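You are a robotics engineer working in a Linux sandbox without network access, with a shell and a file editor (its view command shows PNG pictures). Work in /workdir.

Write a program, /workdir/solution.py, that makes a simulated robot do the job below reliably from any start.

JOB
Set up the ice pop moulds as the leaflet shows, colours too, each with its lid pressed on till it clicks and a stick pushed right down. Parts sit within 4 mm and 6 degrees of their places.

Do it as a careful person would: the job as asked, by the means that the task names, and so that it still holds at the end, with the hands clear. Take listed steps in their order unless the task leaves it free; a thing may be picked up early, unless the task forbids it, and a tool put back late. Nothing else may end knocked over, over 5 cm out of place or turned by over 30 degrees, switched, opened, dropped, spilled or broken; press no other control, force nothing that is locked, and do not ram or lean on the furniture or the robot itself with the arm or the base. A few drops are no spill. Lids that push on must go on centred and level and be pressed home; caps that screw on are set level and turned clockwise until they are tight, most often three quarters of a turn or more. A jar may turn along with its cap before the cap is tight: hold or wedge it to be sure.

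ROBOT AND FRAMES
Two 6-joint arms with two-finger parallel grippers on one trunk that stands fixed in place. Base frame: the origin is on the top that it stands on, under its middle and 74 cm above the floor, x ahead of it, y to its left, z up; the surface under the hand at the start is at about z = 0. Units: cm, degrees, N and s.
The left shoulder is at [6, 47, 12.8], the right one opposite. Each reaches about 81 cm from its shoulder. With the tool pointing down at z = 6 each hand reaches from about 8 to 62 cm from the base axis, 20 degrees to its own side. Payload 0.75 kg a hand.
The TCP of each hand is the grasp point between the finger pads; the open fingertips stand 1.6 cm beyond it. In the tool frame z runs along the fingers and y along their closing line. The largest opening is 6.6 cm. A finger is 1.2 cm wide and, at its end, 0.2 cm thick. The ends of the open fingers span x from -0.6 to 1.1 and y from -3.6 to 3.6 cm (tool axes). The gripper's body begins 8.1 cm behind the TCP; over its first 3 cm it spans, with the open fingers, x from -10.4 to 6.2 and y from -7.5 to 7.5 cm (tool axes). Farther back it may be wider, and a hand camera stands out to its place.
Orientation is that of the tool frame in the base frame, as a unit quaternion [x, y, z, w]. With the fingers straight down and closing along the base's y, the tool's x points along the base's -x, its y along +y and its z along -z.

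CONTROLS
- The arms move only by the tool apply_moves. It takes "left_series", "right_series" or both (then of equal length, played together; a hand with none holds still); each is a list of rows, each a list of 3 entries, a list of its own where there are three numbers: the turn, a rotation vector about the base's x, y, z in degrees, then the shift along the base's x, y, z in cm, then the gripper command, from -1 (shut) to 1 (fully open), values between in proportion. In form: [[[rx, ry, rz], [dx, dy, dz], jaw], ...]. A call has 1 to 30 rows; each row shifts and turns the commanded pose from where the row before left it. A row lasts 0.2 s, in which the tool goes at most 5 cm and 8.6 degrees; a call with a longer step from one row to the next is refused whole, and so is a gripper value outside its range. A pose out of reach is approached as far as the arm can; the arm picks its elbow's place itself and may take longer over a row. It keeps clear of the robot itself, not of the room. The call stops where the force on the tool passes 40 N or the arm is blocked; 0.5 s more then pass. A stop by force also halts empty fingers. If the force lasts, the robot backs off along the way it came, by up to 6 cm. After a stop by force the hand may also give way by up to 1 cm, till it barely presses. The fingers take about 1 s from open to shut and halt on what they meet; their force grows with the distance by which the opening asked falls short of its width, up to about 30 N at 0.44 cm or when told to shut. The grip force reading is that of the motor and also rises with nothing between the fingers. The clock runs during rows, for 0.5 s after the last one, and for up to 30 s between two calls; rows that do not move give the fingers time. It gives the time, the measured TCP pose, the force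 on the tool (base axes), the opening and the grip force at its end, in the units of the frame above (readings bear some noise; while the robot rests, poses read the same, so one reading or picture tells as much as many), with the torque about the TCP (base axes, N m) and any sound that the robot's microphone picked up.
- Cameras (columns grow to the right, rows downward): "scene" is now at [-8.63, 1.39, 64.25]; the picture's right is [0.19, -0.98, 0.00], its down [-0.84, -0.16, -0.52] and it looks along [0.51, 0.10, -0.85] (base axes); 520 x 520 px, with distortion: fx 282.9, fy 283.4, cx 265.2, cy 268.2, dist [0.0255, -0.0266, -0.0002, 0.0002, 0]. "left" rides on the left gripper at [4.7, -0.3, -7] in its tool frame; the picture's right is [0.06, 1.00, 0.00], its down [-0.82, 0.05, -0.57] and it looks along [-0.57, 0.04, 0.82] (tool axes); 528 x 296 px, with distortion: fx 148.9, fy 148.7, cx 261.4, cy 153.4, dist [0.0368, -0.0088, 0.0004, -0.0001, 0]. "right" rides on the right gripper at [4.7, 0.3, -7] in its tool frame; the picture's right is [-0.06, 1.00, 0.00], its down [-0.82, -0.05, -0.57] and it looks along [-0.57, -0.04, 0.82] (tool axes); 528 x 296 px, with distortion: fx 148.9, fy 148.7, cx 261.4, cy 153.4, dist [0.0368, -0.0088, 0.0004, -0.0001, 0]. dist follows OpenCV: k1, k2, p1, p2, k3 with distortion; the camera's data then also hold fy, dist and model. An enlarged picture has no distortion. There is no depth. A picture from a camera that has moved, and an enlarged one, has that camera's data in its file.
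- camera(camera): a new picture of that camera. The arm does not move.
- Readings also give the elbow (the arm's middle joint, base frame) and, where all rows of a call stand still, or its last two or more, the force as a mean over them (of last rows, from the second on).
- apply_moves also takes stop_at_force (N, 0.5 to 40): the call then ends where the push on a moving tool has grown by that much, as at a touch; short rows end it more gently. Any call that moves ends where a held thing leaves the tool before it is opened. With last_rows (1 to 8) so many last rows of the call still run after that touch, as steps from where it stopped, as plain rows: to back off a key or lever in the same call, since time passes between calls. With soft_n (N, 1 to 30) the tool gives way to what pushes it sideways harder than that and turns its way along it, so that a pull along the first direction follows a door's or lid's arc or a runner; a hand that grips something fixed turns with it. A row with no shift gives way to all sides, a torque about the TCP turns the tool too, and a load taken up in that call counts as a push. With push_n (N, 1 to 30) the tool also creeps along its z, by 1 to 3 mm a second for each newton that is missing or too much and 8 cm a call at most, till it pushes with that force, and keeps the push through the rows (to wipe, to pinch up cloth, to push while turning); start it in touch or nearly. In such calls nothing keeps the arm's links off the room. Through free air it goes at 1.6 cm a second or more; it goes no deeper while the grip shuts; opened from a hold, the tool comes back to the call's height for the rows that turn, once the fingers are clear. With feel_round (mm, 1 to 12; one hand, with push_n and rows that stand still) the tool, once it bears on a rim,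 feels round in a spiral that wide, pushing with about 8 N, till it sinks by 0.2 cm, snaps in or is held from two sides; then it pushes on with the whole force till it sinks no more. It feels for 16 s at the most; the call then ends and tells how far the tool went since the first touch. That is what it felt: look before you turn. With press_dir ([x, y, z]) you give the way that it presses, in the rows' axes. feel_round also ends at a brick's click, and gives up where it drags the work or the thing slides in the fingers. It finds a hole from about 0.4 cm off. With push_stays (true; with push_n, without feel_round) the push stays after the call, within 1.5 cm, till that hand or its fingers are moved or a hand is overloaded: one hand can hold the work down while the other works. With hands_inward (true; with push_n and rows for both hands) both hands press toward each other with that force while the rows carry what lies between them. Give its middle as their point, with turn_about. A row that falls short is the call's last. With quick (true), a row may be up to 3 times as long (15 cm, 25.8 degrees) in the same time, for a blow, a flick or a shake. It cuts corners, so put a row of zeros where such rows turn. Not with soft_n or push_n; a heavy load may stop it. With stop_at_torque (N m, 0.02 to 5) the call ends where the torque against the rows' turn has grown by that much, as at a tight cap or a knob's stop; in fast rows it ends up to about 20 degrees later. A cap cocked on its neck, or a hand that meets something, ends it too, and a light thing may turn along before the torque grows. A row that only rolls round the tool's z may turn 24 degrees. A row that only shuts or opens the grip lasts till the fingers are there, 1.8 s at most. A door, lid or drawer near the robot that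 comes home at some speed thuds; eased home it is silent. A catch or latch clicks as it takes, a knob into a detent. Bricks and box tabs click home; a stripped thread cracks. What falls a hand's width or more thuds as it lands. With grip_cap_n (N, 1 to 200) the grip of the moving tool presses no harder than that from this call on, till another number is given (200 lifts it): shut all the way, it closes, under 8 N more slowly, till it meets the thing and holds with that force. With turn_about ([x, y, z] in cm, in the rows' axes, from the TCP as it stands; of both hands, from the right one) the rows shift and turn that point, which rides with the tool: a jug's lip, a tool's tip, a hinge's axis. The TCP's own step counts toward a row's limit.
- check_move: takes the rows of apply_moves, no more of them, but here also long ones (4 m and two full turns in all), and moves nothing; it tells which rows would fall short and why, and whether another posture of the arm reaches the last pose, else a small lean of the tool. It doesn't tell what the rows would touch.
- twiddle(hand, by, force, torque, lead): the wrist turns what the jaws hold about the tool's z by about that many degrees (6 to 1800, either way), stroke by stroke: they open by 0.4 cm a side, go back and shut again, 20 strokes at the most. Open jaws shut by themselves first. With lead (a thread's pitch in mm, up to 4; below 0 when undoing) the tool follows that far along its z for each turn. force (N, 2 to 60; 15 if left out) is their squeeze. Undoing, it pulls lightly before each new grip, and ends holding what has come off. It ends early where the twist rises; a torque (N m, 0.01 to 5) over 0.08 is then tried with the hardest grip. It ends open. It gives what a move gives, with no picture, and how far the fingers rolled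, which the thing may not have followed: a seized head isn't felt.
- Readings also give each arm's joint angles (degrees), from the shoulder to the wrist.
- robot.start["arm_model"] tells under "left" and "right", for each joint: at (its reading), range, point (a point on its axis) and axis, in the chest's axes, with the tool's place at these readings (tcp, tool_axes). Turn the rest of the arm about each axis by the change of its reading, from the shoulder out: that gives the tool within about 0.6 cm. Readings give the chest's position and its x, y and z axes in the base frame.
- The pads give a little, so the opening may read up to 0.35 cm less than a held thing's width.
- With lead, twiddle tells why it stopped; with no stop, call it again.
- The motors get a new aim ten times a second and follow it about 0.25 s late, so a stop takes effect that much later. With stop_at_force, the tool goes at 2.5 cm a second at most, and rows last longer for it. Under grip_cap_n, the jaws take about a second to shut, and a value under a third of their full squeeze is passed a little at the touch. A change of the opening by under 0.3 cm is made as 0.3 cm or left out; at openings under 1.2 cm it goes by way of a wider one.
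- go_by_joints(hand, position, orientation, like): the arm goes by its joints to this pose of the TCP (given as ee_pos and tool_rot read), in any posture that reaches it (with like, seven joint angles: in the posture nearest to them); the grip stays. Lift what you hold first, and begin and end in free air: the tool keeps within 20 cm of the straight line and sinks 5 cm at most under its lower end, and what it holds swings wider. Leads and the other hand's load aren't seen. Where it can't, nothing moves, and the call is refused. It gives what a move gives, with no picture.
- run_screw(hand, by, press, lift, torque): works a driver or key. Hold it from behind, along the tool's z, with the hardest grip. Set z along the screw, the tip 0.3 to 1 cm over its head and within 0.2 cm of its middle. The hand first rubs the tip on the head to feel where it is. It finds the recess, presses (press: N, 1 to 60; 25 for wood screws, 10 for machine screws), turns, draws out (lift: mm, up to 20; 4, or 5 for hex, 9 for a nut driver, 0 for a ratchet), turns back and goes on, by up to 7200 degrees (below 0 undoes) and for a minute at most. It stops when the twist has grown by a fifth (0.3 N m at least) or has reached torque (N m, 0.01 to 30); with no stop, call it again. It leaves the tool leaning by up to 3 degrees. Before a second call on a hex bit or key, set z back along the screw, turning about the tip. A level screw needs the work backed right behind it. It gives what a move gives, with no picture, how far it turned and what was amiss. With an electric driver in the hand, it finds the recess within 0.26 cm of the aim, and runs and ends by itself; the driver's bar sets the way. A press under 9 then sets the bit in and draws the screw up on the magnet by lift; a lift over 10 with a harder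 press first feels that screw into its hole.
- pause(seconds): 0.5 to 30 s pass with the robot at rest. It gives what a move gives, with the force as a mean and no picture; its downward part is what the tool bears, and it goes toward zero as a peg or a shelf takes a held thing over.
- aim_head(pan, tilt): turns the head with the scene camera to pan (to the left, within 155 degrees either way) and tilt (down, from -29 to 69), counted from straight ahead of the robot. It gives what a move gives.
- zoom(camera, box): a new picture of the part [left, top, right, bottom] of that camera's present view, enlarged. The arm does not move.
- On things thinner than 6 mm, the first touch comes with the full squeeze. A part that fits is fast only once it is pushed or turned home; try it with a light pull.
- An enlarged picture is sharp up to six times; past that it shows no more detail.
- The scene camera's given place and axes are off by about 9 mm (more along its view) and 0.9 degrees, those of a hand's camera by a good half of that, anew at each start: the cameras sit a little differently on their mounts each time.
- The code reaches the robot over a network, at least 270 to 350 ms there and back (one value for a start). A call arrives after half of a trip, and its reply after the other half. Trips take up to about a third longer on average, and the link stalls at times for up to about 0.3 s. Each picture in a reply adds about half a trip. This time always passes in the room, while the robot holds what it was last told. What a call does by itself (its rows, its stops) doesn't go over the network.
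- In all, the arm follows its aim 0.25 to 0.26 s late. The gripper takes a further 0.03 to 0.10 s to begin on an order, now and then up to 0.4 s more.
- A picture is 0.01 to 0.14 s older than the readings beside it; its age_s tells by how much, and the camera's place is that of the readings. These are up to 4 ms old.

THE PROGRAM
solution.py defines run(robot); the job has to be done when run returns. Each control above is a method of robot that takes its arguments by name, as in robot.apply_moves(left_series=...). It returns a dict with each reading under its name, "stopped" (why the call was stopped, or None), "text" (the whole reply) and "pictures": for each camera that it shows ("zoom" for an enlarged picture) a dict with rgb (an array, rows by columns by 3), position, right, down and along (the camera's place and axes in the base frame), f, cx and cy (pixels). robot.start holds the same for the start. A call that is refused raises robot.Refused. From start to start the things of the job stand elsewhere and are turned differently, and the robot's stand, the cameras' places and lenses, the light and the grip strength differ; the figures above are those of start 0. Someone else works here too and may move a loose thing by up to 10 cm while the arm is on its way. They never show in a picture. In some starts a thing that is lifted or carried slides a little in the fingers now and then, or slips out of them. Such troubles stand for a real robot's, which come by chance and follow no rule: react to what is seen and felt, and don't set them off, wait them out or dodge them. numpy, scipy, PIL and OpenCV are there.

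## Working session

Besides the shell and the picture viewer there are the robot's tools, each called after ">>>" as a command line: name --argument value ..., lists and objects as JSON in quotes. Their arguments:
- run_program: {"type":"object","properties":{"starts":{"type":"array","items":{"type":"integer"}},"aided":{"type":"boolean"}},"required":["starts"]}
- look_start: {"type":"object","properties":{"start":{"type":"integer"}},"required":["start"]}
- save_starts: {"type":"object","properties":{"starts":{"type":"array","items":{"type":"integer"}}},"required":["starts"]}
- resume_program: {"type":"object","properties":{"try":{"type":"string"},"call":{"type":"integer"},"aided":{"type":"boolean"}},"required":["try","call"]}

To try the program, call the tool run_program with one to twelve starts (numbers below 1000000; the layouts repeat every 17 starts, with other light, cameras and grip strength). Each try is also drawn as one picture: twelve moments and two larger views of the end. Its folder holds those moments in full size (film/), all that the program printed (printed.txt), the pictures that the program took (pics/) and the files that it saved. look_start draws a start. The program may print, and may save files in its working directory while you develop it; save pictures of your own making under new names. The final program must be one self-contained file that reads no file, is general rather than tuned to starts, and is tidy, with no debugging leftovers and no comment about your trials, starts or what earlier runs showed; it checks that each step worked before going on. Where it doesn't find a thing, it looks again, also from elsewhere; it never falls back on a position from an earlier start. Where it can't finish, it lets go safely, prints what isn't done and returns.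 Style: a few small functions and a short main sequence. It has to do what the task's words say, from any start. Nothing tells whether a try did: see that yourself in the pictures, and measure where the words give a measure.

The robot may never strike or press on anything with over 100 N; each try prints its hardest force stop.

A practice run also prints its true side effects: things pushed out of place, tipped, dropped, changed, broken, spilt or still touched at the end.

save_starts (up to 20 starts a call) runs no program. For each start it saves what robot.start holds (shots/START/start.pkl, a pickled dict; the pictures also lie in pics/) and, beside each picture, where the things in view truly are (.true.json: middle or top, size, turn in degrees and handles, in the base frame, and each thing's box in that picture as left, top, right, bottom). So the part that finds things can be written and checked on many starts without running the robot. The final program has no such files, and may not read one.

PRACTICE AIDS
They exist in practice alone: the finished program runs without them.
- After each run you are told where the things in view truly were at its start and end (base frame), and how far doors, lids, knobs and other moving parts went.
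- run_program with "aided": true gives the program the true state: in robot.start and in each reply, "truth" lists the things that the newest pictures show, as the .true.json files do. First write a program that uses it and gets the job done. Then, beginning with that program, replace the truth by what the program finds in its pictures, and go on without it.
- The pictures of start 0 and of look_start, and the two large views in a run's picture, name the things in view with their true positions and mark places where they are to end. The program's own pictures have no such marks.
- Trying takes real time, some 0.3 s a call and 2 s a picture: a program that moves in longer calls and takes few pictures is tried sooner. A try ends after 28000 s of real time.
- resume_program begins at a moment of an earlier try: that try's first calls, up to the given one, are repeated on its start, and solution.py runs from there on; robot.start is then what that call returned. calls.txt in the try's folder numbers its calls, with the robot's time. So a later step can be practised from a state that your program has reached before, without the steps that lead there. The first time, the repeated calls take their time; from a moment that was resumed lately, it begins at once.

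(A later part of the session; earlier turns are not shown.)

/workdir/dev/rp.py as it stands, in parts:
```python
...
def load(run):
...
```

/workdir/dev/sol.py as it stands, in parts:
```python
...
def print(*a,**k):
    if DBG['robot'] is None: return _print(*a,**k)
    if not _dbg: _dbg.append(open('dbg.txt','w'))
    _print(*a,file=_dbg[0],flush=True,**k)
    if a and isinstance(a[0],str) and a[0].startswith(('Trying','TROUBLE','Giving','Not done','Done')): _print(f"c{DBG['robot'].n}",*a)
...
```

```bash
cd /workdir; cat src/i_job.py; cat dev/dbg.py dev/e7.py dev/build.sh dev/ed.py
```

```text
# ---------------------------------------------------------------- finding what has gone astray

ANY_WAY = Rotation.random(2400, random_state=0).as_matrix()


def close_views(cell, points, margin):
    """Pictures of the points from up to three sides, taken by the nearest hand that gets there."""
    back = max(14, 1.7 * margin)
    for arm in sorted(cell.arms, key=lambda arm: norm(points[0] - arm.shoulder)):
        x, y, _ = points[0] - arm.shoulder
        sides = [(-60, 25), (60, 25), (0, -10), (-60, -25), (60, -25), (0, 25), (-30, 45), (30, 45), (0, 55), (0, -30)]
        poses = [pointing(points[0], np.degrees(np.arctan2(y, x)) + yaw, lean) @ shift(back / 2 - 9, 0, -back) for yaw, lean in sides]
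        goals = [arm.solve(T) for T in poses if arm.reaches(T)]
        goals, views = [q for q in goals if clearance(cell, arm, [q], opening=6.6)[0] > 2][:3], []
        for goal in goals if len(goals) > 1 else ():
            arm.opening = 6.6
            travel(cell, arm, goal)
            views.append(arm.look((points[:, None] + margin * np.r_[np.eye(3), -np.eye(3)]).reshape(-1, 3)))
        if views:
            return views
    return []


def silhouettes(cell, views, guesses, radius):
    """The guesses, each shifted to where the pictures show its silhouette best, the best first."""
    middle = guesses[0].middle
    sums, weights, totals = 0.02 * middle, 0.02 * np.eye(3), 0
    for view in views:
        eye = view.T[:3, 3]
        scores, pixels = scan(view, guesses, radius * view.focal[0] / norm(middle - eye), cell.parts)
        rays = view.rays(pixels)
        across = (np.eye(3) - rays[:, :, None] * rays[:, None]) * ramp(scores, 0, 200)[:, None, None]
        sums, weights, totals = sums + across @ eye, weights + across, totals + scores
    middles = np.linalg.solve(weights, sums[..., None])[..., 0]
    return [centred(guesses[i], middles[i]) for i in np.argsort(-totals)]


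def judge(cell, views, part, sigma, reaches):
    """Fits the part to all pictures; gives how much of its outline they then bear out, that share, and the part."""
    part = part.at(fit(views, [part], shift(*part.middle), sigma, reaches, cell.parts).motion @ part.T)
    fits = [fit([view], [part], shift(*part.middle), [0.1] * 3 + [0.7] * 3, (4, 3), cell.parts) for view in views]
    count, visible = sum(f.count for f in fits), sum(f.visible for f in fits)
    sunk = max(0, -distances(corners(part), [p for p in cell.parts if p.kind == "rack"] * (not part.depth)).min() - 0.3)
    return count * (count / (visible + 1)) ** 2 * np.exp(-sunk), count / (visible + 1), part


def make_out(cell, views, kind, colour, point, radius):
    """The part near the point in whatever pose the pictures show; None if they show none."""
    shape = SHAPES["fallen lid" if kind == "lid" else kind]
    for rotations, within in ((ANY_WAY[:300], radius), (ANY_WAY, 2.5)):
        guesses = silhouettes(cell, views, [centred(Part(kind, colour, pose(R), shape), point) for R in rotations], within)
        point = np.median([p.middle for p in guesses[:5]], axis=0)
    guesses = guesses[:16]
    for seat in seats(cell, kind):
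        if not occupant(cell, kind, seat) and norm(put(seat.T, shape.middle)[:2] - point[:2]) < 4:
            guesses += [Part(kind, colour, shift(z=z) @ seat.T, shape, seat.depth) for z in np.arange(0, seat.depth, 1.5)]
    judged = sorted((judge(cell, views, p, [0.5] * 3 + [3 if p.depth else 8] * 3, (14, 9, 5, 4)) for p in guesses), key=lambda j: -j[0])
    turned = [centred(p.at(p.T @ T), p.middle) for *_, p in judged[:3] for T in (np.eye(4), turn("x", 180))]
    score, share, part = max((judge(cell, views, p, [0.3] * 3 + [4] * 3, (9, 5, 4)) for p in turned), key=lambda j: j[0])
    print("   made out", part, round(score), round(share, 2), part.middle, part.T[:3, 2], part.depth)
    if score < 40 or share < 0.6:
        return None
    if kind == "stick" and part.T[2, 2] < 0:
        part = centred(part.at(part.T @ turn("x", 180)), part.middle)
    if kind == "stick" and not part.stands:  # it rests on a face or on an edge
        part.T = part.T @ turn("z", 45 - (np.degrees(np.arctan2(part.T[2, 0], part.T[2, 1])) + 45) % 90)
    if kind != "stick" and part.T[2, 2] > 0.99 and part.T[2, 3] < 0.3:
        return Part(kind, colour, upright(part.T))
    part.shape, part.astray = SHAPES[kind], True
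    return part


def trace(cell, kind, colour, point_at):
    """The part at which a line, given as its point at each height, comes down; looked at from close by."""
    line = np.array([point_at(z) for z in np.arange(14, 0, -0.5)])
    line = line[np.argmax(distances(line, cell.parts) < 2):]
    views = close_views(cell, line, SHAPES[kind].radius + 2)
    return make_out(cell, views, kind, colour, line[0], norm(line[0] - line[-1]) + 3) if views else None


def examine(cell, whole, kind, colour, pixel, _):
    """The part that shows at the pixel, however it lies and on whatever; or None."""
    return trace(cell, kind, colour, functools.partial(whole.ground, pixel))


def look_below(cell, lost):
    """Looks for a part, if it is missing, under the place where it was last known to be."""
    if any(entry[:2] == (lost.kind, lost.colour) for entry in missing(cell)):
        part = trace(cell, lost.kind, lost.colour, lambda z: [*lost.middle[:2], z])
        cell.parts += [part] if part else []


def find(cell, whole):
    """Looks for what is missing in a picture that has just been taken."""
    for kind, colour, number in sorted(missing(cell), key=lambda entry: entry[0] in HOLDS):
        search(cell, whole, kind, colour, number, examine if kind in HOLDS else identify)
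    unpack_row(cell)


def look_around(cell):
    """Searches from elsewhere, with the head turned and with the hands' cameras, for what has not been found."""
    pan, tilt = cell.readings["head pan, tilt"]
    for aside in (30, -30) if missing(cell) else ():
        cell.robot.aim_head(pan=pan + aside, tilt=tilt)
        try:
            find(cell, cell.scene())
        finally:
            cell.robot.aim_head(pan=pan, tilt=tilt)
            cell.scene()
    for arm, (out, waist) in itertools.product(cell.arms, [(35, 60), (48, 50), (40, 20), (35, 100), (32, -20), (30, -65)]):
        place = put(shift(*arm.shoulder[:2]) @ turn("z", arm.side * waist), [out, 0, 24])
        goal = arm.solve(pointing(place, arm.side * waist, -10))
        if missing(cell) and clearance(cell, arm, [goal]).min() > 4:
            arm.opening = 6.6
            travel(cell, arm, goal)
            find(cell, arm.look())


def follow_rack(cell, rack):
    """Finds the rack again by its sticks; while a stick is missing, any slot is taken to hold one."""
    sticks = {min(RACK_SLOTS, key=lambda x: norm(put(rack.T, [x, 0, 0]) - p.T[:3, 3])): p for p in racked(cell)}
    cell.parts = [p for p in cell.parts if p not in racked(cell)]
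    row = sticks and Part("row", "wood", rack.T, row_shape(sticks))
    if row and not still_there(cell, row, 0.7):
        follow_group(cell, row, [rack], 6 * len(sticks) - 6)
    for x in RACK_SLOTS if len(sticks) + len(cell.all("stick")) < 6 else list(sticks):
        cell.parts.append(sticks.get(x, Part("stick", "wood", None)))
        cell.parts[-1].T = rack.T @ shift(x, 0, RACK_FLOOR)


def take_stock(cell):
    """Follows the stand and the rack, forgets the loose parts that are not where they were, and looks for them."""
    follow_assembly(cell)
    for rack in cell.all("rack") if len(cell.all("stick", True)) < 6 else ():
        follow_rack(cell, rack)
    cell.parts = [p for p in cell.parts if p.kind not in HOLDS or p.seat or still_there(cell, p)]
    find(cell, cell.overview)
    for _, part, _ in cell.tried[-1:]:
        look_below(cell, part)
    look_around(cell)


# ---------------------------------------------------------------- after a mishap

def resting_place(cell, arm):
    """Where the held part is best put down: where it stood, else upright at a free spot, else lying there."""
    part = arm.held
    options = [] if part.home is None else [(0, part.home)]
    ways = [(4, np.eye(4))] * (part.kind != "stick") + [(8, turn("y", a) @ arm.grip) for a in (140, 180, 220)]
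    for (cost, way), yaw, spot in itertools.product(ways, range(0, 360, 45), free_spots(cell, part)):
        laid = centred(part.at(turn("z", yaw) @ way), spot.T[:3, 3])
        height = -corners(laid)[:, 2].min()
        options.append((cost + height, shift(z=height) @ laid.T))
    if not options:
        raise Trouble(f"there is no room to put the {part} down")
    return min(options, key=lambda option: option[0] + awkwardness(cell, arm, None, option[1] @ inv(arm.grip), 0, 4))[1]


def empty_hand(cell, arm):
    """Puts down what the hand still holds, and takes the hand clear."""
    if arm.held:
        arm.rise(3)
        cell.add(arm.held)
        set_down(cell, arm, resting_place(cell, arm))
    elif arm.opening == 0:
        release(arm)
    if arm.other.held and not arm.parked:
        arm.move(arm.tool() @ shift(z=-5))
    elif arm.tool()[2, 3] < 16:
        arm.rise(16 - arm.tool()[2, 3])


def recover(cell):
    for arm in sorted(cell.arms, key=lambda arm: bool(arm.held)):
        empty_hand(cell, arm)
    take_stock(cell)


def persist(step, cell, *arguments):
    """Does a step, starting afresh after each mishap."""
    cell.tried = []
    for attempt in range(10):
        try:
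            if attempt:
                recover(cell)
            return step(cell, *arguments)
        except (Trouble, cell.robot.Refused) as trouble:
            print(f"Trying again: {trouble}.")
    raise Trouble("a step has gone wrong too often")


# ---------------------------------------------------------------- the job

def read_leaflet(cell):
    """The colours of the back row and of the front row, each from left to right."""
    for arm in cell.arms:
        park(cell, arm)
    sheet, rows = cell.one("leaflet").T @ SHEET, []
    for left in (0.5, 10.3):
        x, y = np.meshgrid(np.arange(left, left + 9.5, 0.1), np.arange(0.5, 7.5, 0.1))
        points = put(sheet, np.stack([x, y, 0 * x], -1))
        view = cell.zoom(cell.overview, points.reshape(-1, 3))
        panel = cv2.remap(view.rgb, view.pixels(points).astype(np.float32), None, cv2.INTER_LINEAR)
        strength = (1 - panel.min(2) / (panel.max(2) + 1)) ** 6
        weights = {c: (likeness(panel, c) * strength).sum(0) for c in COLOURS}
        print({c: (round(float(w.sum()), 1), int(gaussian_filter1d(w, 4).argmax())) for c, w in weights.items()})
        if min(w.sum() for w in weights.values()) < 2:
            raise Trouble("the leaflet cannot be read")
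        rows.append(sorted(COLOURS, key=lambda c: gaussian_filter1d(weights[c], 4).argmax()))
    return rows


def mount(cell, kind, colour, seat):
    """Fills the seat with a part of that kind and colour."""
    parts = [p for p in cell.all(kind, False) if p.colour == colour]
    for _ in range(4):
        if occupant(cell, kind, seat):
            return
        if not parts:
            raise Trouble(f"no {colour} {kind} is to be seen")
        leg = next_leg(cell, parts, seat)
        carry(cell, leg)
        parts = [leg.part]
    raise Trouble(f"the {colour} {kind} gets no nearer to its place")


def mount_all(cell, kind, colours, places, arm):
    """Fills the seats, those farthest from the arm first."""
    for colour, seat in sorted(zip(colours, places), key=lambda pair: -norm(pair[1].T[:3, 3] - arm.shoulder)):
        persist(mount, cell, kind, colour, seat)


def assemble(cell, rows):
    left, right = cell.arms
    persist(mount, cell, "holder", "blue", *seats(cell, "holder"))
    slots = seats(cell, "mould")[::-1 if cell.one("holder").T[1, 0] > 0 else 1]
    mount_all(cell, "mould", rows[0], slots[:3], left)
    mount_all(cell, "mould", rows[1], slots[3:], left)
    mount_all(cell, "lid", ["white"] * 6, seats(cell, "lid"), right)
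    mount_all(cell, "stick", ["wood"] * 6, seats(cell, "stick"), right)


def review(cell):
    """Looks the work over with the hands clear; tells whether all sticks are still in it."""
    take_stock(cell)
    gone = [p for p in cell.all("stick", True) if not still_there(cell, p)]
    for stick in gone:
        cell.forget(stick)
    return not gone


def prepare(cell):
    """Finds the parts, calibrates the arms and gives the colours that the leaflet asks for."""
    clear_view(cell)
    survey(cell)
    for arm in cell.arms[::-1]:
        persist(calibrate, cell, arm)
    if missing(cell):
        persist(take_stock, cell)
    cell.one("stand")
    return persist(read_leaflet, cell)


def withdraw(cell):
    """Lets go, takes the hands clear and says what is not done."""
    for step, arm in itertools.product((empty_hand, park), cell.arms):
        with contextlib.suppress(Trouble, cell.robot.Refused):
            step(cell, arm)
    wanted = {"holder": 1, "mould": 6, "lid": 6, "stick": 6}
    left = [f"{n - len(cell.all(kind, True))} of {n} {kind}s" for kind, n in wanted.items() if len(cell.all(kind, True)) < n]
    print(f"Not done: {', '.join(left)}." if left else "Done: six moulds stand in the holder with lids and sticks.")


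def run(robot):
    cell = Cell(robot)
    try:
        rows = prepare(cell)
        for _ in range(2):
            assemble(cell, rows)
            if review(cell):
                break
    except (Trouble, robot.Refused) as trouble:
        print(f"Giving up: {trouble}.")
    finally:
        withdraw(cell)
# ---------------------------------------------------------------- development only
import pickle, time, os
np.set_printoptions(precision=2, suppress=True, linewidth=200)
class Spy:
    def __init__(s, robot):
        s.r, s.start, s.Refused, s.log, s.tag, s.state, s.n = robot, robot.start, robot.Refused, [], '', robot.start, 0; s.moves=[]
    def __getattr__(s, name):
        def call(**kw):
            z = getattr(s.r, name)(**kw); s.n += 1
            if 'time' in z: s.state = z
            if name=='apply_moves' and ('heard' in z['text'] or z['stopped']): print('   !! c',s.n,(z['stopped'] or '')[:110],z.get('heard'))
            if name=='apply_moves':
                a='left' if 'left_series' in kw else 'right'; s.moves.append(dict(n=s.n,arm=a,opt={k:v for k,v in kw.items() if 'series' not in k},rows=len(kw[a+'_series']),sum=np.sum([r[1] for r in kw[a+'_series']],0),stopped=z['stopped'],heard=z.get('heard'),truth=z.get('truth'),**{k:z[a+'_'+k] for k in ('ee_pos','force','grip_width','joint angles')}))
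            if z.get('truth'): s.truth = z['truth']
            if name in ('camera', 'zoom'):
                s.log.append(dict(n=s.n, tag=s.tag, cam=kw['camera'], box=kw.get('box'), pic=list(z['pictures'].values())[0], truth=z.get('truth'),
                    state={k: v for k, v in s.state.items() if k not in ('pictures', 'text', 'truth', 'arm_model')}))
            return z
        return call
    def save(s): pickle.dump(s.log, open('log.pkl', 'wb')); pickle.dump(s.moves,open('moves.pkl','wb')); pickle.dump(FITS, open('fits.pkl','wb')); pickle.dump(CK, open('ck.pkl','wb'))
def draw(view, parts, others=(), sc=1, col=(0,255,255)):
    im = cv2.resize(np.clip(view.rgb,0,255).astype(np.uint8), None, fx=sc, fy=sc, interpolation=cv2.INTER_CUBIC)
    for p in parts:
        for x, y in outline(view, p, others, 150)[1]:
            cv2.circle(im, (int(round(((x+.5)*sc-.5)*16)), int(round(((y+.5)*sc-.5)*16))), 10, col, -1, cv2.LINE_AA, 4)
    return im
def draw_fit(view, parts, others=(), sc=1, reach=5, im=None):
    if im is None: im = cv2.resize(np.clip(view.rgb,0,255).astype(np.uint8), None, fx=sc, fy=sc, interpolation=cv2.INTER_CUBIC)
    def dot(p,c): cv2.circle(im, (int(round(((p[0]+.5)*sc-.5)*16)), int(round(((p[1]+.5)*sc-.5)*16))), 14, c, -1, cv2.LINE_AA, 4)
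    for p in parts:
        P,u,d=outline(view,p,others,140)
        if not len(P): continue
        o,w,fr=find_edges(view,u,d,p.colour,reach); w=(w*(abs(o)<1.6)).max(1)
        for i in range(len(u)): dot(u[i],(0,255,255) if w[i]>.7 else (255,255,255) if w[i]>.3 else (255,0,255) if fr[i] else (90,90,90))
    return im
def crop(im,view,parts,sc,size):
    u=np.concatenate([view.pixels(put(p.T,p.shape.corners)) for p in parts]); c=(u.min(0)+u.max(0))/2*sc
    return cv2.getRectSubPix(im,(size,size),(float(c[0]),float(c[1])))
FITS={}
_init=View.__init__
def _vinit(v,picture,gains,camera=None):
    _init(v,picture,gains,camera); v.gains=gains; v.n=DBG['robot'].n if DBG['robot'] else 0
View.__init__=_vinit
_fit=fit; DBG=dict(on=False,n=0,tag='',robot=None)
_track=track
def track(views,parts,sigma,others=(),pivot=None,least=.55):
    before=[p.T.copy() for p in parts]; pv=(parts[0].T if pivot is None else pivot).copy(); shares=[]
    global fit
    def spy(*a,**k):
        r=_fit(*a,**k); shares.append((r.share if r.count>=20 else 0,r.count)); return r
    fit=spy
    try: ok=_track(views,parts,sigma,others,pivot,least)
    finally: fit=_fit
    if DBG['robot']:
        x=untwist(inv(pv)@parts[0].T@inv(before[0])@pv); oth=[o for o in others if o not in parts]; sh,n=max(shares); DBG['n']+=1
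        ims=[draw_fit(v,parts,oth+list(parts),1) for v in views]; ims=[cv2.resize(i,None,fx=296/i.shape[0],fy=296/i.shape[0],interpolation=cv2.INTER_AREA) for i in ims]; im=np.hstack(ims)
        cv2.putText(im,f"{DBG['n']} c{DBG['robot'].n} {parts[0].kind} {sh:.2f} {n:.0f}",(3,14),0,.5,(255,255,0),1); cv2.imwrite(f"f{DBG['n']:03d}.jpg",im[:,:,::-1],[1,88])
        d=lambda p,T=None:(p.kind,p.colour,(p.T if T is None else T).copy())
        FITS[DBG['n']]=dict(views=[(v.n,v.T.copy(),v.gains) for v in views],parts=[d(p,T) for p,T in zip(parts,before)],pivot=pv,sigma=sigma,others=[d(o) for o in oth],share=sh,count=n,ok=ok,least=least,tag=DBG['robot'].tag)
        print(f"   fit#{DBG['n']} c{DBG['robot'].n} {parts[0].kind}x{len(parts)} {'ok' if ok else 'FAILED'} {sh:.2f} n {n:.0f} tries {len(shares)}",x)
    return ok
def start_debug(robot):
    robot=Spy(robot); DBG['robot']=robot; return robot
def tell_truth(robot,kind,near=None):
    ts=[t for t in getattr(robot,'truth',[]) if kind in t['name']]
    if near is not None: ts=sorted(ts,key=lambda t:norm(np.array(t['centre'])-near))[:1]
    for t in ts: print('   TRUTH',t['name'],t['centre'],t['yaw'],t.get('tilt'))
_print=print; _dbg=[]; CK={}
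def print(*a,**k):
    if DBG['robot'] is None: return _print(*a,**k)
    if not _dbg: _dbg.append(open('dbg.txt','w'))
    _print(*a,file=_dbg[0],flush=True,**k)
    if a and isinstance(a[0],str) and a[0].startswith(('Trying','TROUBLE','Giving','Not done','Done')): _print(f"c{DBG['robot'].n}",*a)
def checkpoint(cell):
    ix=lambda p: None if p is None or p not in cell.parts else cell.parts.index(p)
    return dict(parts=[(p.kind,p.colour,p.T.copy(),p.shape is SHAPES['covered'],p.seat and (ix(p.seat.support),p.seat.offset,p.seat.depth),p.depth,p.astray) for p in cell.parts],
        arms=[{k:copy.deepcopy(getattr(a,k)) for k in ('shoulder','mount','errors','play','opening','aim','fingers','seen_from')} for a in cell.arms],
        lens=[dict(size=a.lens.size,focal=a.lens.focal,centre=a.lens.centre,dist=a.lens.dist) for a in cell.arms],
        gains=cell.gains,scene_error=cell.scene_error,overview={k:getattr(cell.overview,k) for k in ('size','focal','centre','dist','T','read','camera')},rows=DBG.get('rows'))
def restore(robot,ck):
    cell=Cell.__new__(Cell); cell.robot,cell.readings,cell.heard,cell.tried=robot,robot.start,'',[]
    cell.gains,cell.scene_error=ck['gains'],ck['scene_error']; cell.overview=View.__new__(View); cell.overview.__dict__.update(ck['overview'])
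    cell.parts=[Part(*p[:3]) for p in ck['parts']]
    for p,c in zip(cell.parts,ck['parts']):
        if c[3]: p.shape=SHAPES['covered']
        if c[4]: p.seat=Seat(cell.parts[c[4][0]],*c[4][1:])
        p.depth=c[5] if len(c)>5 else 0; p.astray=len(c)>6 and c[6]
    cell.arms=[]
    for name,d,l in zip(('left','right'),ck['arms'],ck['lens']):
        a=Arm.__new__(Arm); a.__dict__.update(d); a.cell,a.name,a.side,a.held,a.grip,a.grasp=cell,name,1 if name=='right' else -1,None,None,None
        a.lens=View.__new__(View); a.lens.__dict__.update(l,camera=name); cell.arms.append(a)
    cell.fixtures=[Part("pole","black",np.eye(4))]+[Part("foot","black",shift(*arm.shoulder[:2])) for arm in cell.arms]
    DBG['rows']=ck['rows']; return cell
_carry=carry
def carry(cell,leg):
    r=DBG['robot']
    if r: r.tag=leg.part.kind; print('CARRY',leg.part,'c',r.n,'t',cell.readings['time']); CK[r.n]=checkpoint(cell)
    return _carry(cell,leg)
_recover=recover
def recover(cell,*a):
    r=DBG['robot']; DBG['rec']=DBG.get('rec',0)+1; r.tag='recover'
    for n in ('left','right'): cell.picture(n)
    if DBG['rec']>DBG.get('maxrec',14): raise KeyboardInterrupt
    try: _recover(cell,*a)
    finally:
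        cv2.imwrite(f"stock{DBG['rec']}.jpg",draw(cell.overview,cell.parts,cell.parts,2)[:,:,::-1]); print('   stock',dict(collections.Counter(p.kind for p in cell.parts)),'missing',missing(cell))

_make_out=make_out; MADE=[]
def make_out(cell,views,kind,colour,point,radius):
    r=DBG['robot']; t=time.process_time(); p=_make_out(cell,views,kind,colour,point,radius)
    if r:
        MADE.append(dict(views=[(v.n,v.T.copy(),v.gains) for v in views],kind=kind,colour=colour,point=point,radius=radius,ck=checkpoint(cell),found=p and p.T.copy()))
        pickle.dump(MADE,open('made.pkl','wb'))
        ims=[cv2.resize(draw_fit(v,[p] if p else [],cell.parts,1),None,fx=296/v.rgb.shape[0],fy=296/v.rgb.shape[0]) for v in views]; im=np.hstack(ims)
        cv2.putText(im,f"m{len(MADE)} c{r.n} {kind}",(3,14),0,.5,(255,255,0),1); cv2.imwrite(f"m{len(MADE):02d}.jpg",im[:,:,::-1],[1,88])
        print('   MADE',len(MADE),'c',r.n,p and (p.middle,p.T[:3,2],round(heading(p.T)),p.astray,p.depth),'cpu',round(time.process_time()-t,1)); tell_truth(r,{'stick':'pop stick','mould':colour}.get(kind,kind),p.middle if p else point)
    return p
BLOB=None
_prepare=prepare; _survey=survey; _calibrate=calibrate; _run=run; _Cell=Cell
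def survey(cell):
    r=DBG['robot']
    if r: r.tag='survey'
    _survey(cell)
    if r:
        for p in cell.parts: print(p,p.T[:3,3],round(heading(p.T),1))
        cv2.imwrite('survey.png',draw(cell.overview,cell.parts,cell.parts,2)[:,:,::-1]); r.tag='cal'
def prepare(cell):
    if BLOB: return DBG['rows']
    DBG['rows']=_prepare(cell); print(DBG['rows']); return DBG['rows']
def run(robot):
    global Cell
    robot=start_debug(robot); t0=time.process_time()
    if BLOB:
        import base64; cell=restore(robot,pickle.loads(base64.b64decode(BLOB))); Cell=lambda robot: cell
    try: _run(robot)
    except KeyboardInterrupt: print('TROUBLE too many recoveries')
    except Exception:
        import traceback; print('TROUBLE',traceback.format_exc())
    finally: print('cpu',time.process_time()-t0); robot.save()
#!/bin/bash
# build.sh extra...: all of src plus development files
cd /workdir; cat src/*.py > dev/sol.py; for f in "$@"; do cat dev/$f >> dev/sol.py; done; cp dev/sol.py solution.py; python3 -m py_compile solution.py && wc -l solution.py
def sub(f,a,b,n=1):
    import glob
    f=glob.glob('/workdir/src/'+f+'*.py')[0]; s=open(f).read(); assert s.count(a)>=1,(f,a); open(f,'w').write(s.replace(a,b) if n==0 else s.replace(a,b,n))
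```

```bash
cd /workdir/dev; cat mvs.py; python3 mvs.py 030_406 445 462; ls ../runs | tail -15; grep -n "^45[3-8]" ../runs/030_start406/calls.txt | cut -c1-600
```

```text
import pickle,sys,glob,numpy as np
np.set_printoptions(precision=2,suppress=True,linewidth=200)
run=glob.glob('/workdir/runs/'+sys.argv[1].replace('_','_start'))[0]
for m in pickle.load(open(run+'/moves.pkl','rb')):
    if int(sys.argv[2])<=m['n']<=int(sys.argv[3]): print(m['n'],m['arm'],m['opt'],m['rows'],m['sum'],'->',np.array(m['ee_pos']),m['force'],m['grip_width'],m['joint angles'],(m['stopped'] or '')[:60],m['heard'] or '')
446 left {} 4 [-3.5  -0.11  0.34] -> [46.31 -3.82 13.56] [6.1, -5.6, 1.6] 1.77 [45.7, 45.5, 0.0, 43.3, 21.6, 64.4, -49.9]  
447 left {} 1 [0.32 0.36 0.49] -> [46.19 -3.84 14.05] [2.9, -3.5, 0.6] 1.77 [45.7, 45.0, 0.0, 43.7, 22.0, 64.3, -50.6]  
448 left {'stop_at_force': 6} 5 [ 0.12 -0.07 -3.31] -> [46.3  -3.79 12.16] [2.2, -1.6, 0.4] 1.77 [45.6, 44.9, 0.0, 47.5, 22.9, 60.7, -52.4]  
449 left {} 2 [-0.48 -0.36 -1.28] -> [46.25 -3.76 11.03] [-1.0, -0.7, 0.2] 1.77 [45.6, 44.9, 0.0, 49.8, 23.3, 58.4, -53.5]  
450 left {} 1 [ 0.05 -0.13  0.16] -> [46.11 -3.82 11.06] [-2.7, 4.1, -0.9] 1.77 [45.7, 45.1, 0.0, 49.1, 23.1, 59.3, -53.4]  
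451 left {} 1 [ 0.38  0.37 -0.49] -> [46.06 -3.77 10.49] [-4.9, 5.1, -1.0] 1.77 [45.7, 45.7, 0.0, 48.8, 23.1, 59.7, -53.3]  
452 left {} 1 [ 0.13 -0.04  1.24] -> [46.25 -3.9  10.58] [1.7, -2.4, -0.1] 1.77 [45.7, 45.7, 0.0, 48.9, 23.4, 59.0, -53.1]  
453 left {} 1 [-0.46 -0.18  0.25] -> [46.26 -3.88 10.6 ] [4.7, -4.8, -1.1] 1.77 [45.6, 45.7, 0.0, 49.0, 23.4, 58.9, -53.1]  
454 left {'grip_cap_n': 200} 3 [0 0 0] -> [46.12 -3.79 10.64] [0.1, -1.0, 0.5] 0.07 [45.7, 45.5, 0.0, 49.0, 23.1, 59.4, -53.1]  
455 left {} 6 [0.17 0.03 3.49] -> [46.41 -3.85 14.05] [-1.1, 1.0, -0.7] 0.07 [45.7, 45.6, 0.0, 42.3, 21.4, 65.1, -49.7]  
456 left {} 30 [-16.88  20.46  11.22] -> [40.99  1.27 33.81] [0.3, -0.1, -0.9] 0.07 [45.7, 39.5, 0.0, 13.9, 20.4, 96.1, -35.8]  
457 left {} 1 [-0.37  0.48 -2.68] -> [40.42  1.66 31.26] [5.3, -5.4, 2.8] 0.07 [45.6, 27.5, 0.0, 41.5, 21.0, 81.6, -40.9]  
459 left {} 13 [-0.05 -0.19 -9.  ] -> [40.26  1.88 22.2 ] [4.6, -4.4, 0.9] 0.07 [45.5, 22.8, 0.0, 66.6, 23.5, 63.4, -50.7]  
460 left {} 25 [-11.73  41.28   1.63] -> [28.6  43.25 25.53] [2.3, -0.1, 1.9] 0.07 [9.9, -24.6, 0.0, 109.0, -0.5, 95.2, 59.4]  
027_start247
028_start244
029_start244
030_start400
030_start401
030_start402
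030_start403
030_start404
030_start405
030_start406
030_start407
030_start408
030_start409
030_start410
030_start411
453:453 783.2 s apply_moves
454:454 785.0 s apply_moves
455:455 787.1 s apply_moves
456:456 789.8 s apply_moves
457:457 791.0 s apply_moves
458:458 791.3 s zoom
```

```bash
cd /workdir; cat > solution.py <<'E'
def run(robot):
    print(robot.start["text"])
    print(robot.start["stopped"], [k for k in robot.start])
E
```

```text
(no output)
```

>>> resume_program --try "030_start406" --call 456

```text
start 406: the program ran to its end; ended at 790 s after 0 calls; force stops 0; side effects: pm stick0 is still touched; picture: runs/031_start406/film.png
truly, at the start (base frame, cm): ice pop mould stand middle [23.0, 13.3, 3.1], turned -174.0 degrees; mould holder middle [48.5, 13.3, 1.2], turned -85.0 degrees; pink ice pop mould middle [23.3, 50.1, 3.6], turned -123.0 degrees; yellow ice pop mould middle [23.5, 27.8, 3.6], turned -62.0 degrees; green ice pop mould middle [24.2, 35.2, 3.6], turned 73.0 degrees; green ice pop mould middle [37.5, 41.0, 3.6], turned -24.0 degrees; pink ice pop mould middle [29.1, 53.5, 3.6], turned -82.0 degrees; yellow ice pop mould middle [39.7, 31.3, 3.6], turned 84.0 degrees; ice pop stick middle [46.8, -4.0, 6.3], turned -86.0 degrees; ice pop stick middle [47.3, -7.4, 6.3], turned -86.0 degrees; ice pop stick middle [47.5, -10.8, 6.3], turned -86.0 degrees; ice pop stick middle [47.5, -14.2, 6.3], turned -86.0 degrees; ice pop stick middle [47.9, -17.6, 6.3], turned -86.0 degrees; ice pop stick middle [48.2, -21.0, 6.3], turned -86.0 degrees; mould lid middle [24.1, -3.5, 1.1], turned 167.0 degrees; mould lid middle [39.9, -18.6, 1.1], turned -75.0 degrees
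truly, at the end (base frame, cm): ice pop mould stand middle [23.0, 13.3, 3.1], turned -174.0 degrees; mould holder middle [23.0, 13.4, 6.2], turned -174.0 degrees; pink ice pop mould middle [22.6, 16.8, 4.4], turned -174.0 degrees; yellow ice pop mould middle [23.4, 9.9, 4.4], turned 6.0 degrees; green ice pop mould middle [29.3, 17.4, 4.4], turned 6.0 degrees; green ice pop mould middle [16.6, 9.3, 4.4], turned -174.0 degrees; pink ice pop mould middle [30.2, 10.6, 4.4], turned -174.0 degrees; yellow ice pop mould middle [15.8, 16.1, 4.4], turned 6.0 degrees; ice pop stick middle [41.1, 1.0, 29.5], turned -91.0 degrees; ice pop stick middle [47.2, -7.5, 6.3], turned -87.0 degrees; ice pop stick middle [47.6, -10.8, 6.3], turned -87.0 degrees; ice pop stick middle [47.6, -14.3, 6.3], turned -87.0 degrees; ice pop stick middle [47.8, -17.6, 6.3], turned -87.0 degrees; ice pop stick middle [47.9, -21.0, 6.3], turned -87.0 degrees; mould lid middle [29.3, 17.4, 8.5], turned 6.0 degrees; mould lid middle [23.4, 9.9, 8.5], turned 6.0 degrees
time: 789.8
left_ee_pos: [40.99, 1.27, 33.81]
left_tool_rot: [0.669, 0.677, -0.187, 0.243]
left_force: [-0.9, 0.5, -0.8]
left_torque: [-0.05, -0.01, -0.05]
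left_grip_width: 0.07
left_grip_force: 33.1
left_joint angles: [45.7, 39.5, 0.0, 13.9, 20.4, 96.1, -35.8]
left_elbow: [22.6, 30.1, 32.19]
left hand out of reach, approached as far as the arm can: row 6 (row 6: the arm is stretched; short by 3.2 cm and 0.0 degrees)
right_ee_pos: [-15.11, -39.32, 25.67]
right_tool_rot: [0.768, -0.641, -0.008, 0.006]
right_force: [-0.5, 0.5, -0.7]
right_torque: [-0.02, 0.05, -0.02]
right_grip_width: 2.67
right_grip_force: 0.1
right_joint angles: [159.7, -25.9, 0.0, 109.7, 0.4, 95.1, 59.4]
right_elbow: [13.3, -49.71, 42.41]
left joints allow a turn about the tool's z of: [140.0, -210.0]
chest position: [0.01, -0.0, 12.81]
chest axes: [[1.0, 0.0, 0.0], [0.0, 1.0, 0.0], [0.0, 0.0, 1.0]]
head pan, tilt: [12.3, 65.7]
None ['stopped', 'text', 'time', 'left_ee_pos', 'left_tool_rot', 'left_force', 'left_torque', 'left_grip_width', 'left_grip_force', 'left_joint angles', 'left_elbow', 'left hand out of reach, approached as far as the arm can', 'right_ee_pos', 'right_tool_rot', 'right_force', 'right_torque', 'right_grip_width', 'right_grip_force', 'right_joint angles', 'right_elbow', "left joints allow a turn about the tool's z of", 'chest position', 'chest axes', 'head pan, tilt', 'pictures', 'arm_model']
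```

```bash
cd /workdir/dev; cat > short.py <<'E'
import pickle,glob,sys,numpy as np
np.set_printoptions(precision=2,suppress=True,linewidth=200)
for run in sorted(sum((glob.glob(f'/workdir/runs/{r}_start*') for r in sys.argv[1:]),[])):
    last={}; ds=[]; 
    try: ms=pickle.load(open(run+'/moves.pkl','rb'))
    except Exception: continue
    for m in ms:
        p=np.array(m['ee_pos'])
        if m['arm'] in last and not m['stopped'] and not m['opt']:
            d=np.linalg.norm(p-last[m['arm']]-m['sum']); ds.append(d)
            if d>2.6: print('  ',run[-12:],m['n'],m['arm'],m['rows'],round(d,1),m['sum'],p,m['joint angles'])
        last[m['arm']]=p
    print(run[-12:],len(ds),np.percentile(ds,[50,90,99]),'min elbow',min(m['joint angles'][3] for m in ms))
E
python3 short.py 030 025
```

```text
025_start242 290 [0.53 1.44 2.06] min elbow 15.3
   025_start244 185 left 30 3.1 [-27.15  10.66   4.01] [30.79 18.58 13.77] [28.6, 8.7, 0.0, 106.6, 42.2, 77.3, -119.8]
025_start244 359 [0.5  1.41 2.42] min elbow 16.9
   025_start247 72 left 6 2.7 [ 0.08 -0.04  5.14] [56.27  9.23  5.08] [38.9, 50.1, 0.0, 46.6, -6.9, 65.3, 18.5]
   025_start247 75 left 30 2.9 [-27.57   3.26   4.38] [29.76 12.73 13.71] [50.2, 9.3, 0.0, 96.6, 11.3, 68.8, -61.5]
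025_start247 342 [0.51 1.44 2.25] min elbow 26.9
   025_start303 189 left 23 2.6 [-5.23 40.54 -1.8 ] [22.   34.96 12.37] [43.9, -20.7, 0.0, 132.2, -7.2, 77.4, 150.7]
025_start303 286 [0.5  1.39 2.16] min elbow 33.3
025_start306 284 [0.55 1.31 2.33] min elbow 37.5
   025_start307 69 left 6 2.7 [0.04 0.02 5.13] [49.88  0.97  5.68] [38.8, 52.0, 0.0, 45.2, 27.4, 66.2, -57.6]
   025_start307 72 left 18 3.3 [-21.09   9.06   1.98] [29.39  9.54 12.39] [46.1, 7.7, 0.0, 107.1, 35.7, 51.2, -75.3]
   025_start307 272 left 26 3.5 [-5.9  33.    3.95] [27.23 17.44 14.1 ] [36.0, -6.2, 0.0, 123.2, 44.6, 54.3, -88.8]
025_start307 300 [0.53 1.51 2.34] min elbow 29.8
   025_start308 76 right 25 2.6 [-37.37  14.32   2.7 ] [16.56 11.11 11.93] [76.8, 27.2, 0.0, 79.5, 13.5, 39.4, -21.6]
   025_start308 403 right 6 2.6 [-0.04 -0.04  5.22] [19.88 17.63 14.4 ] [75.1, 40.0, 0.0, 54.1, 12.5, 48.2, -21.3]
   025_start308 437 right 6 2.6 [-0.15  0.    5.21] [13.4  17.88 14.2 ] [82.3, 37.2, 0.0, 59.4, 5.7, 44.3, -10.8]
025_start308 287 [0.54 1.51 2.38] min elbow 37.6
025_start309 287 [0.48 1.32 2.01] min elbow 36.1
   030_start400 77 left 30 2.6 [-27.58   3.21   4.04] [29.91 12.31 14.14] [50.4, 9.5, 0.0, 95.6, 11.6, 69.0, -61.0]
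   030_start400 267 left 22 10.2 [  4.92 -26.43  -4.9 ] [31.65 -9.49 19.06] [64.5, 52.7, 0.0, 14.6, 3.5, 92.5, -18.0]
030_start400 360 [0.55 1.38 2.4 ] min elbow 14.6
   030_start401 73 left 25 2.6 [-28.57  -2.41   2.26] [20.84  7.06 11.  ] [63.5, 12.3, 0.0, 98.1, 14.6, 64.3, -79.8]
030_start401 277 [0.52 1.37 2.26] min elbow 36.9
030_start402 297 [0.51 1.35 2.07] min elbow 28.1
   030_start403 117 right 13 2.7 [-22.99  -1.78   2.92] [18.8   0.17 11.19] [70.8, 20.2, 0.0, 86.1, 11.1, 62.3, -46.8]
030_start403 327 [0.52 1.38 2.12] min elbow 37.7
   030_start404 269 left 21 3.1 [19.14 23.02  4.55] [23.76 10.49 13.89] [62.7, 5.7, 0.0, 100.6, 3.0, 65.3, -30.0]
030_start404 284 [0.51 1.42 2.16] min elbow 38.0
   030_start405 73 right 6 2.8 [0.05 0.05 5.2 ] [54.6  -1.49  4.8 ] [49.4, 56.0, 0.0, 40.0, -24.8, 60.4, 47.7]
   030_start405 76 right 27 30.0 [-29.11   2.92   1.66] [54.96 -1.66 14.93] [49.4, 58.0, 0.0, 17.4, -23.2, 77.6, 40.3]
   030_start405 88 right 6 2.9 [-0.01  0.11  4.92] [27.37  0.39 10.28] [53.7, 30.6, 0.0, 76.1, 34.7, 71.2, -86.6]
030_start405 256 [0.5  1.45 2.65] min elbow 17.4
   030_start406 425 left 6 4.0 [0.13 0.   3.87] [47.17 -5.48 11.77] [43.9, 54.7, 0.0, 31.2, 29.8, 69.3, -53.0]
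   030_start406 456 left 30 21.0 [-16.88  20.46  11.22] [40.99  1.27 33.81] [45.7, 39.5, 0.0, 13.9, 20.4, 96.1, -35.8]
   030_start406 501 left 30 27.2 [-24.33  23.78  23.22] [41.42 -2.63 33.55] [46.2, 40.5, 0.0, 17.1, 26.0, 85.3, -36.6]
   030_start406 505 left 25 2.6 [-12.61  45.35   1.08] [28.66 43.05 25.94] [10.8, -24.2, 0.0, 107.8, -1.0, 96.2, 60.4]
030_start406 307 [0.53 1.64 2.62] min elbow 13.9
030_start407 385 [0.5  1.28 1.92] min elbow 22.5
   030_start408 283 left 23 2.8 [-4.88 27.72  4.43] [20.92 14.84 13.75] [61.9, -8.6, 0.0, 119.4, 7.2, 51.9, -27.0]
030_start408 292 [0.56 1.36 2.15] min elbow 36.1
   030_start409 73 left 18 3.3 [-21.29   9.02   1.81] [28.93  9.45 12.33] [46.7, 7.5, 0.0, 107.7, 35.9, 50.8, -74.9]
030_start409 284 [0.51 1.49 2.4 ] min elbow 35.9
   030_start410 115 right 6 2.9 [0.02 0.14 5.14] [53.7  -3.39  4.39] [49.8, 54.4, 0.0, 43.5, -27.6, 64.0, 55.7]
   030_start410 118 right 25 2.9 [-37.53  14.36   2.26] [16.91 11.07 11.48] [76.5, 27.6, 0.0, 79.4, 13.3, 39.4, -21.9]
   030_start410 128 right 6 2.7 [-0.1   0.14  5.1 ] [15.74 10.21  9.77] [78.0, 27.7, 0.0, 81.9, 10.9, 38.9, -19.5]
030_start410 321 [0.54 1.49 2.48] min elbow 25.0
030_start411 259 [0.55 1.41 1.98] min elbow 35.7
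```

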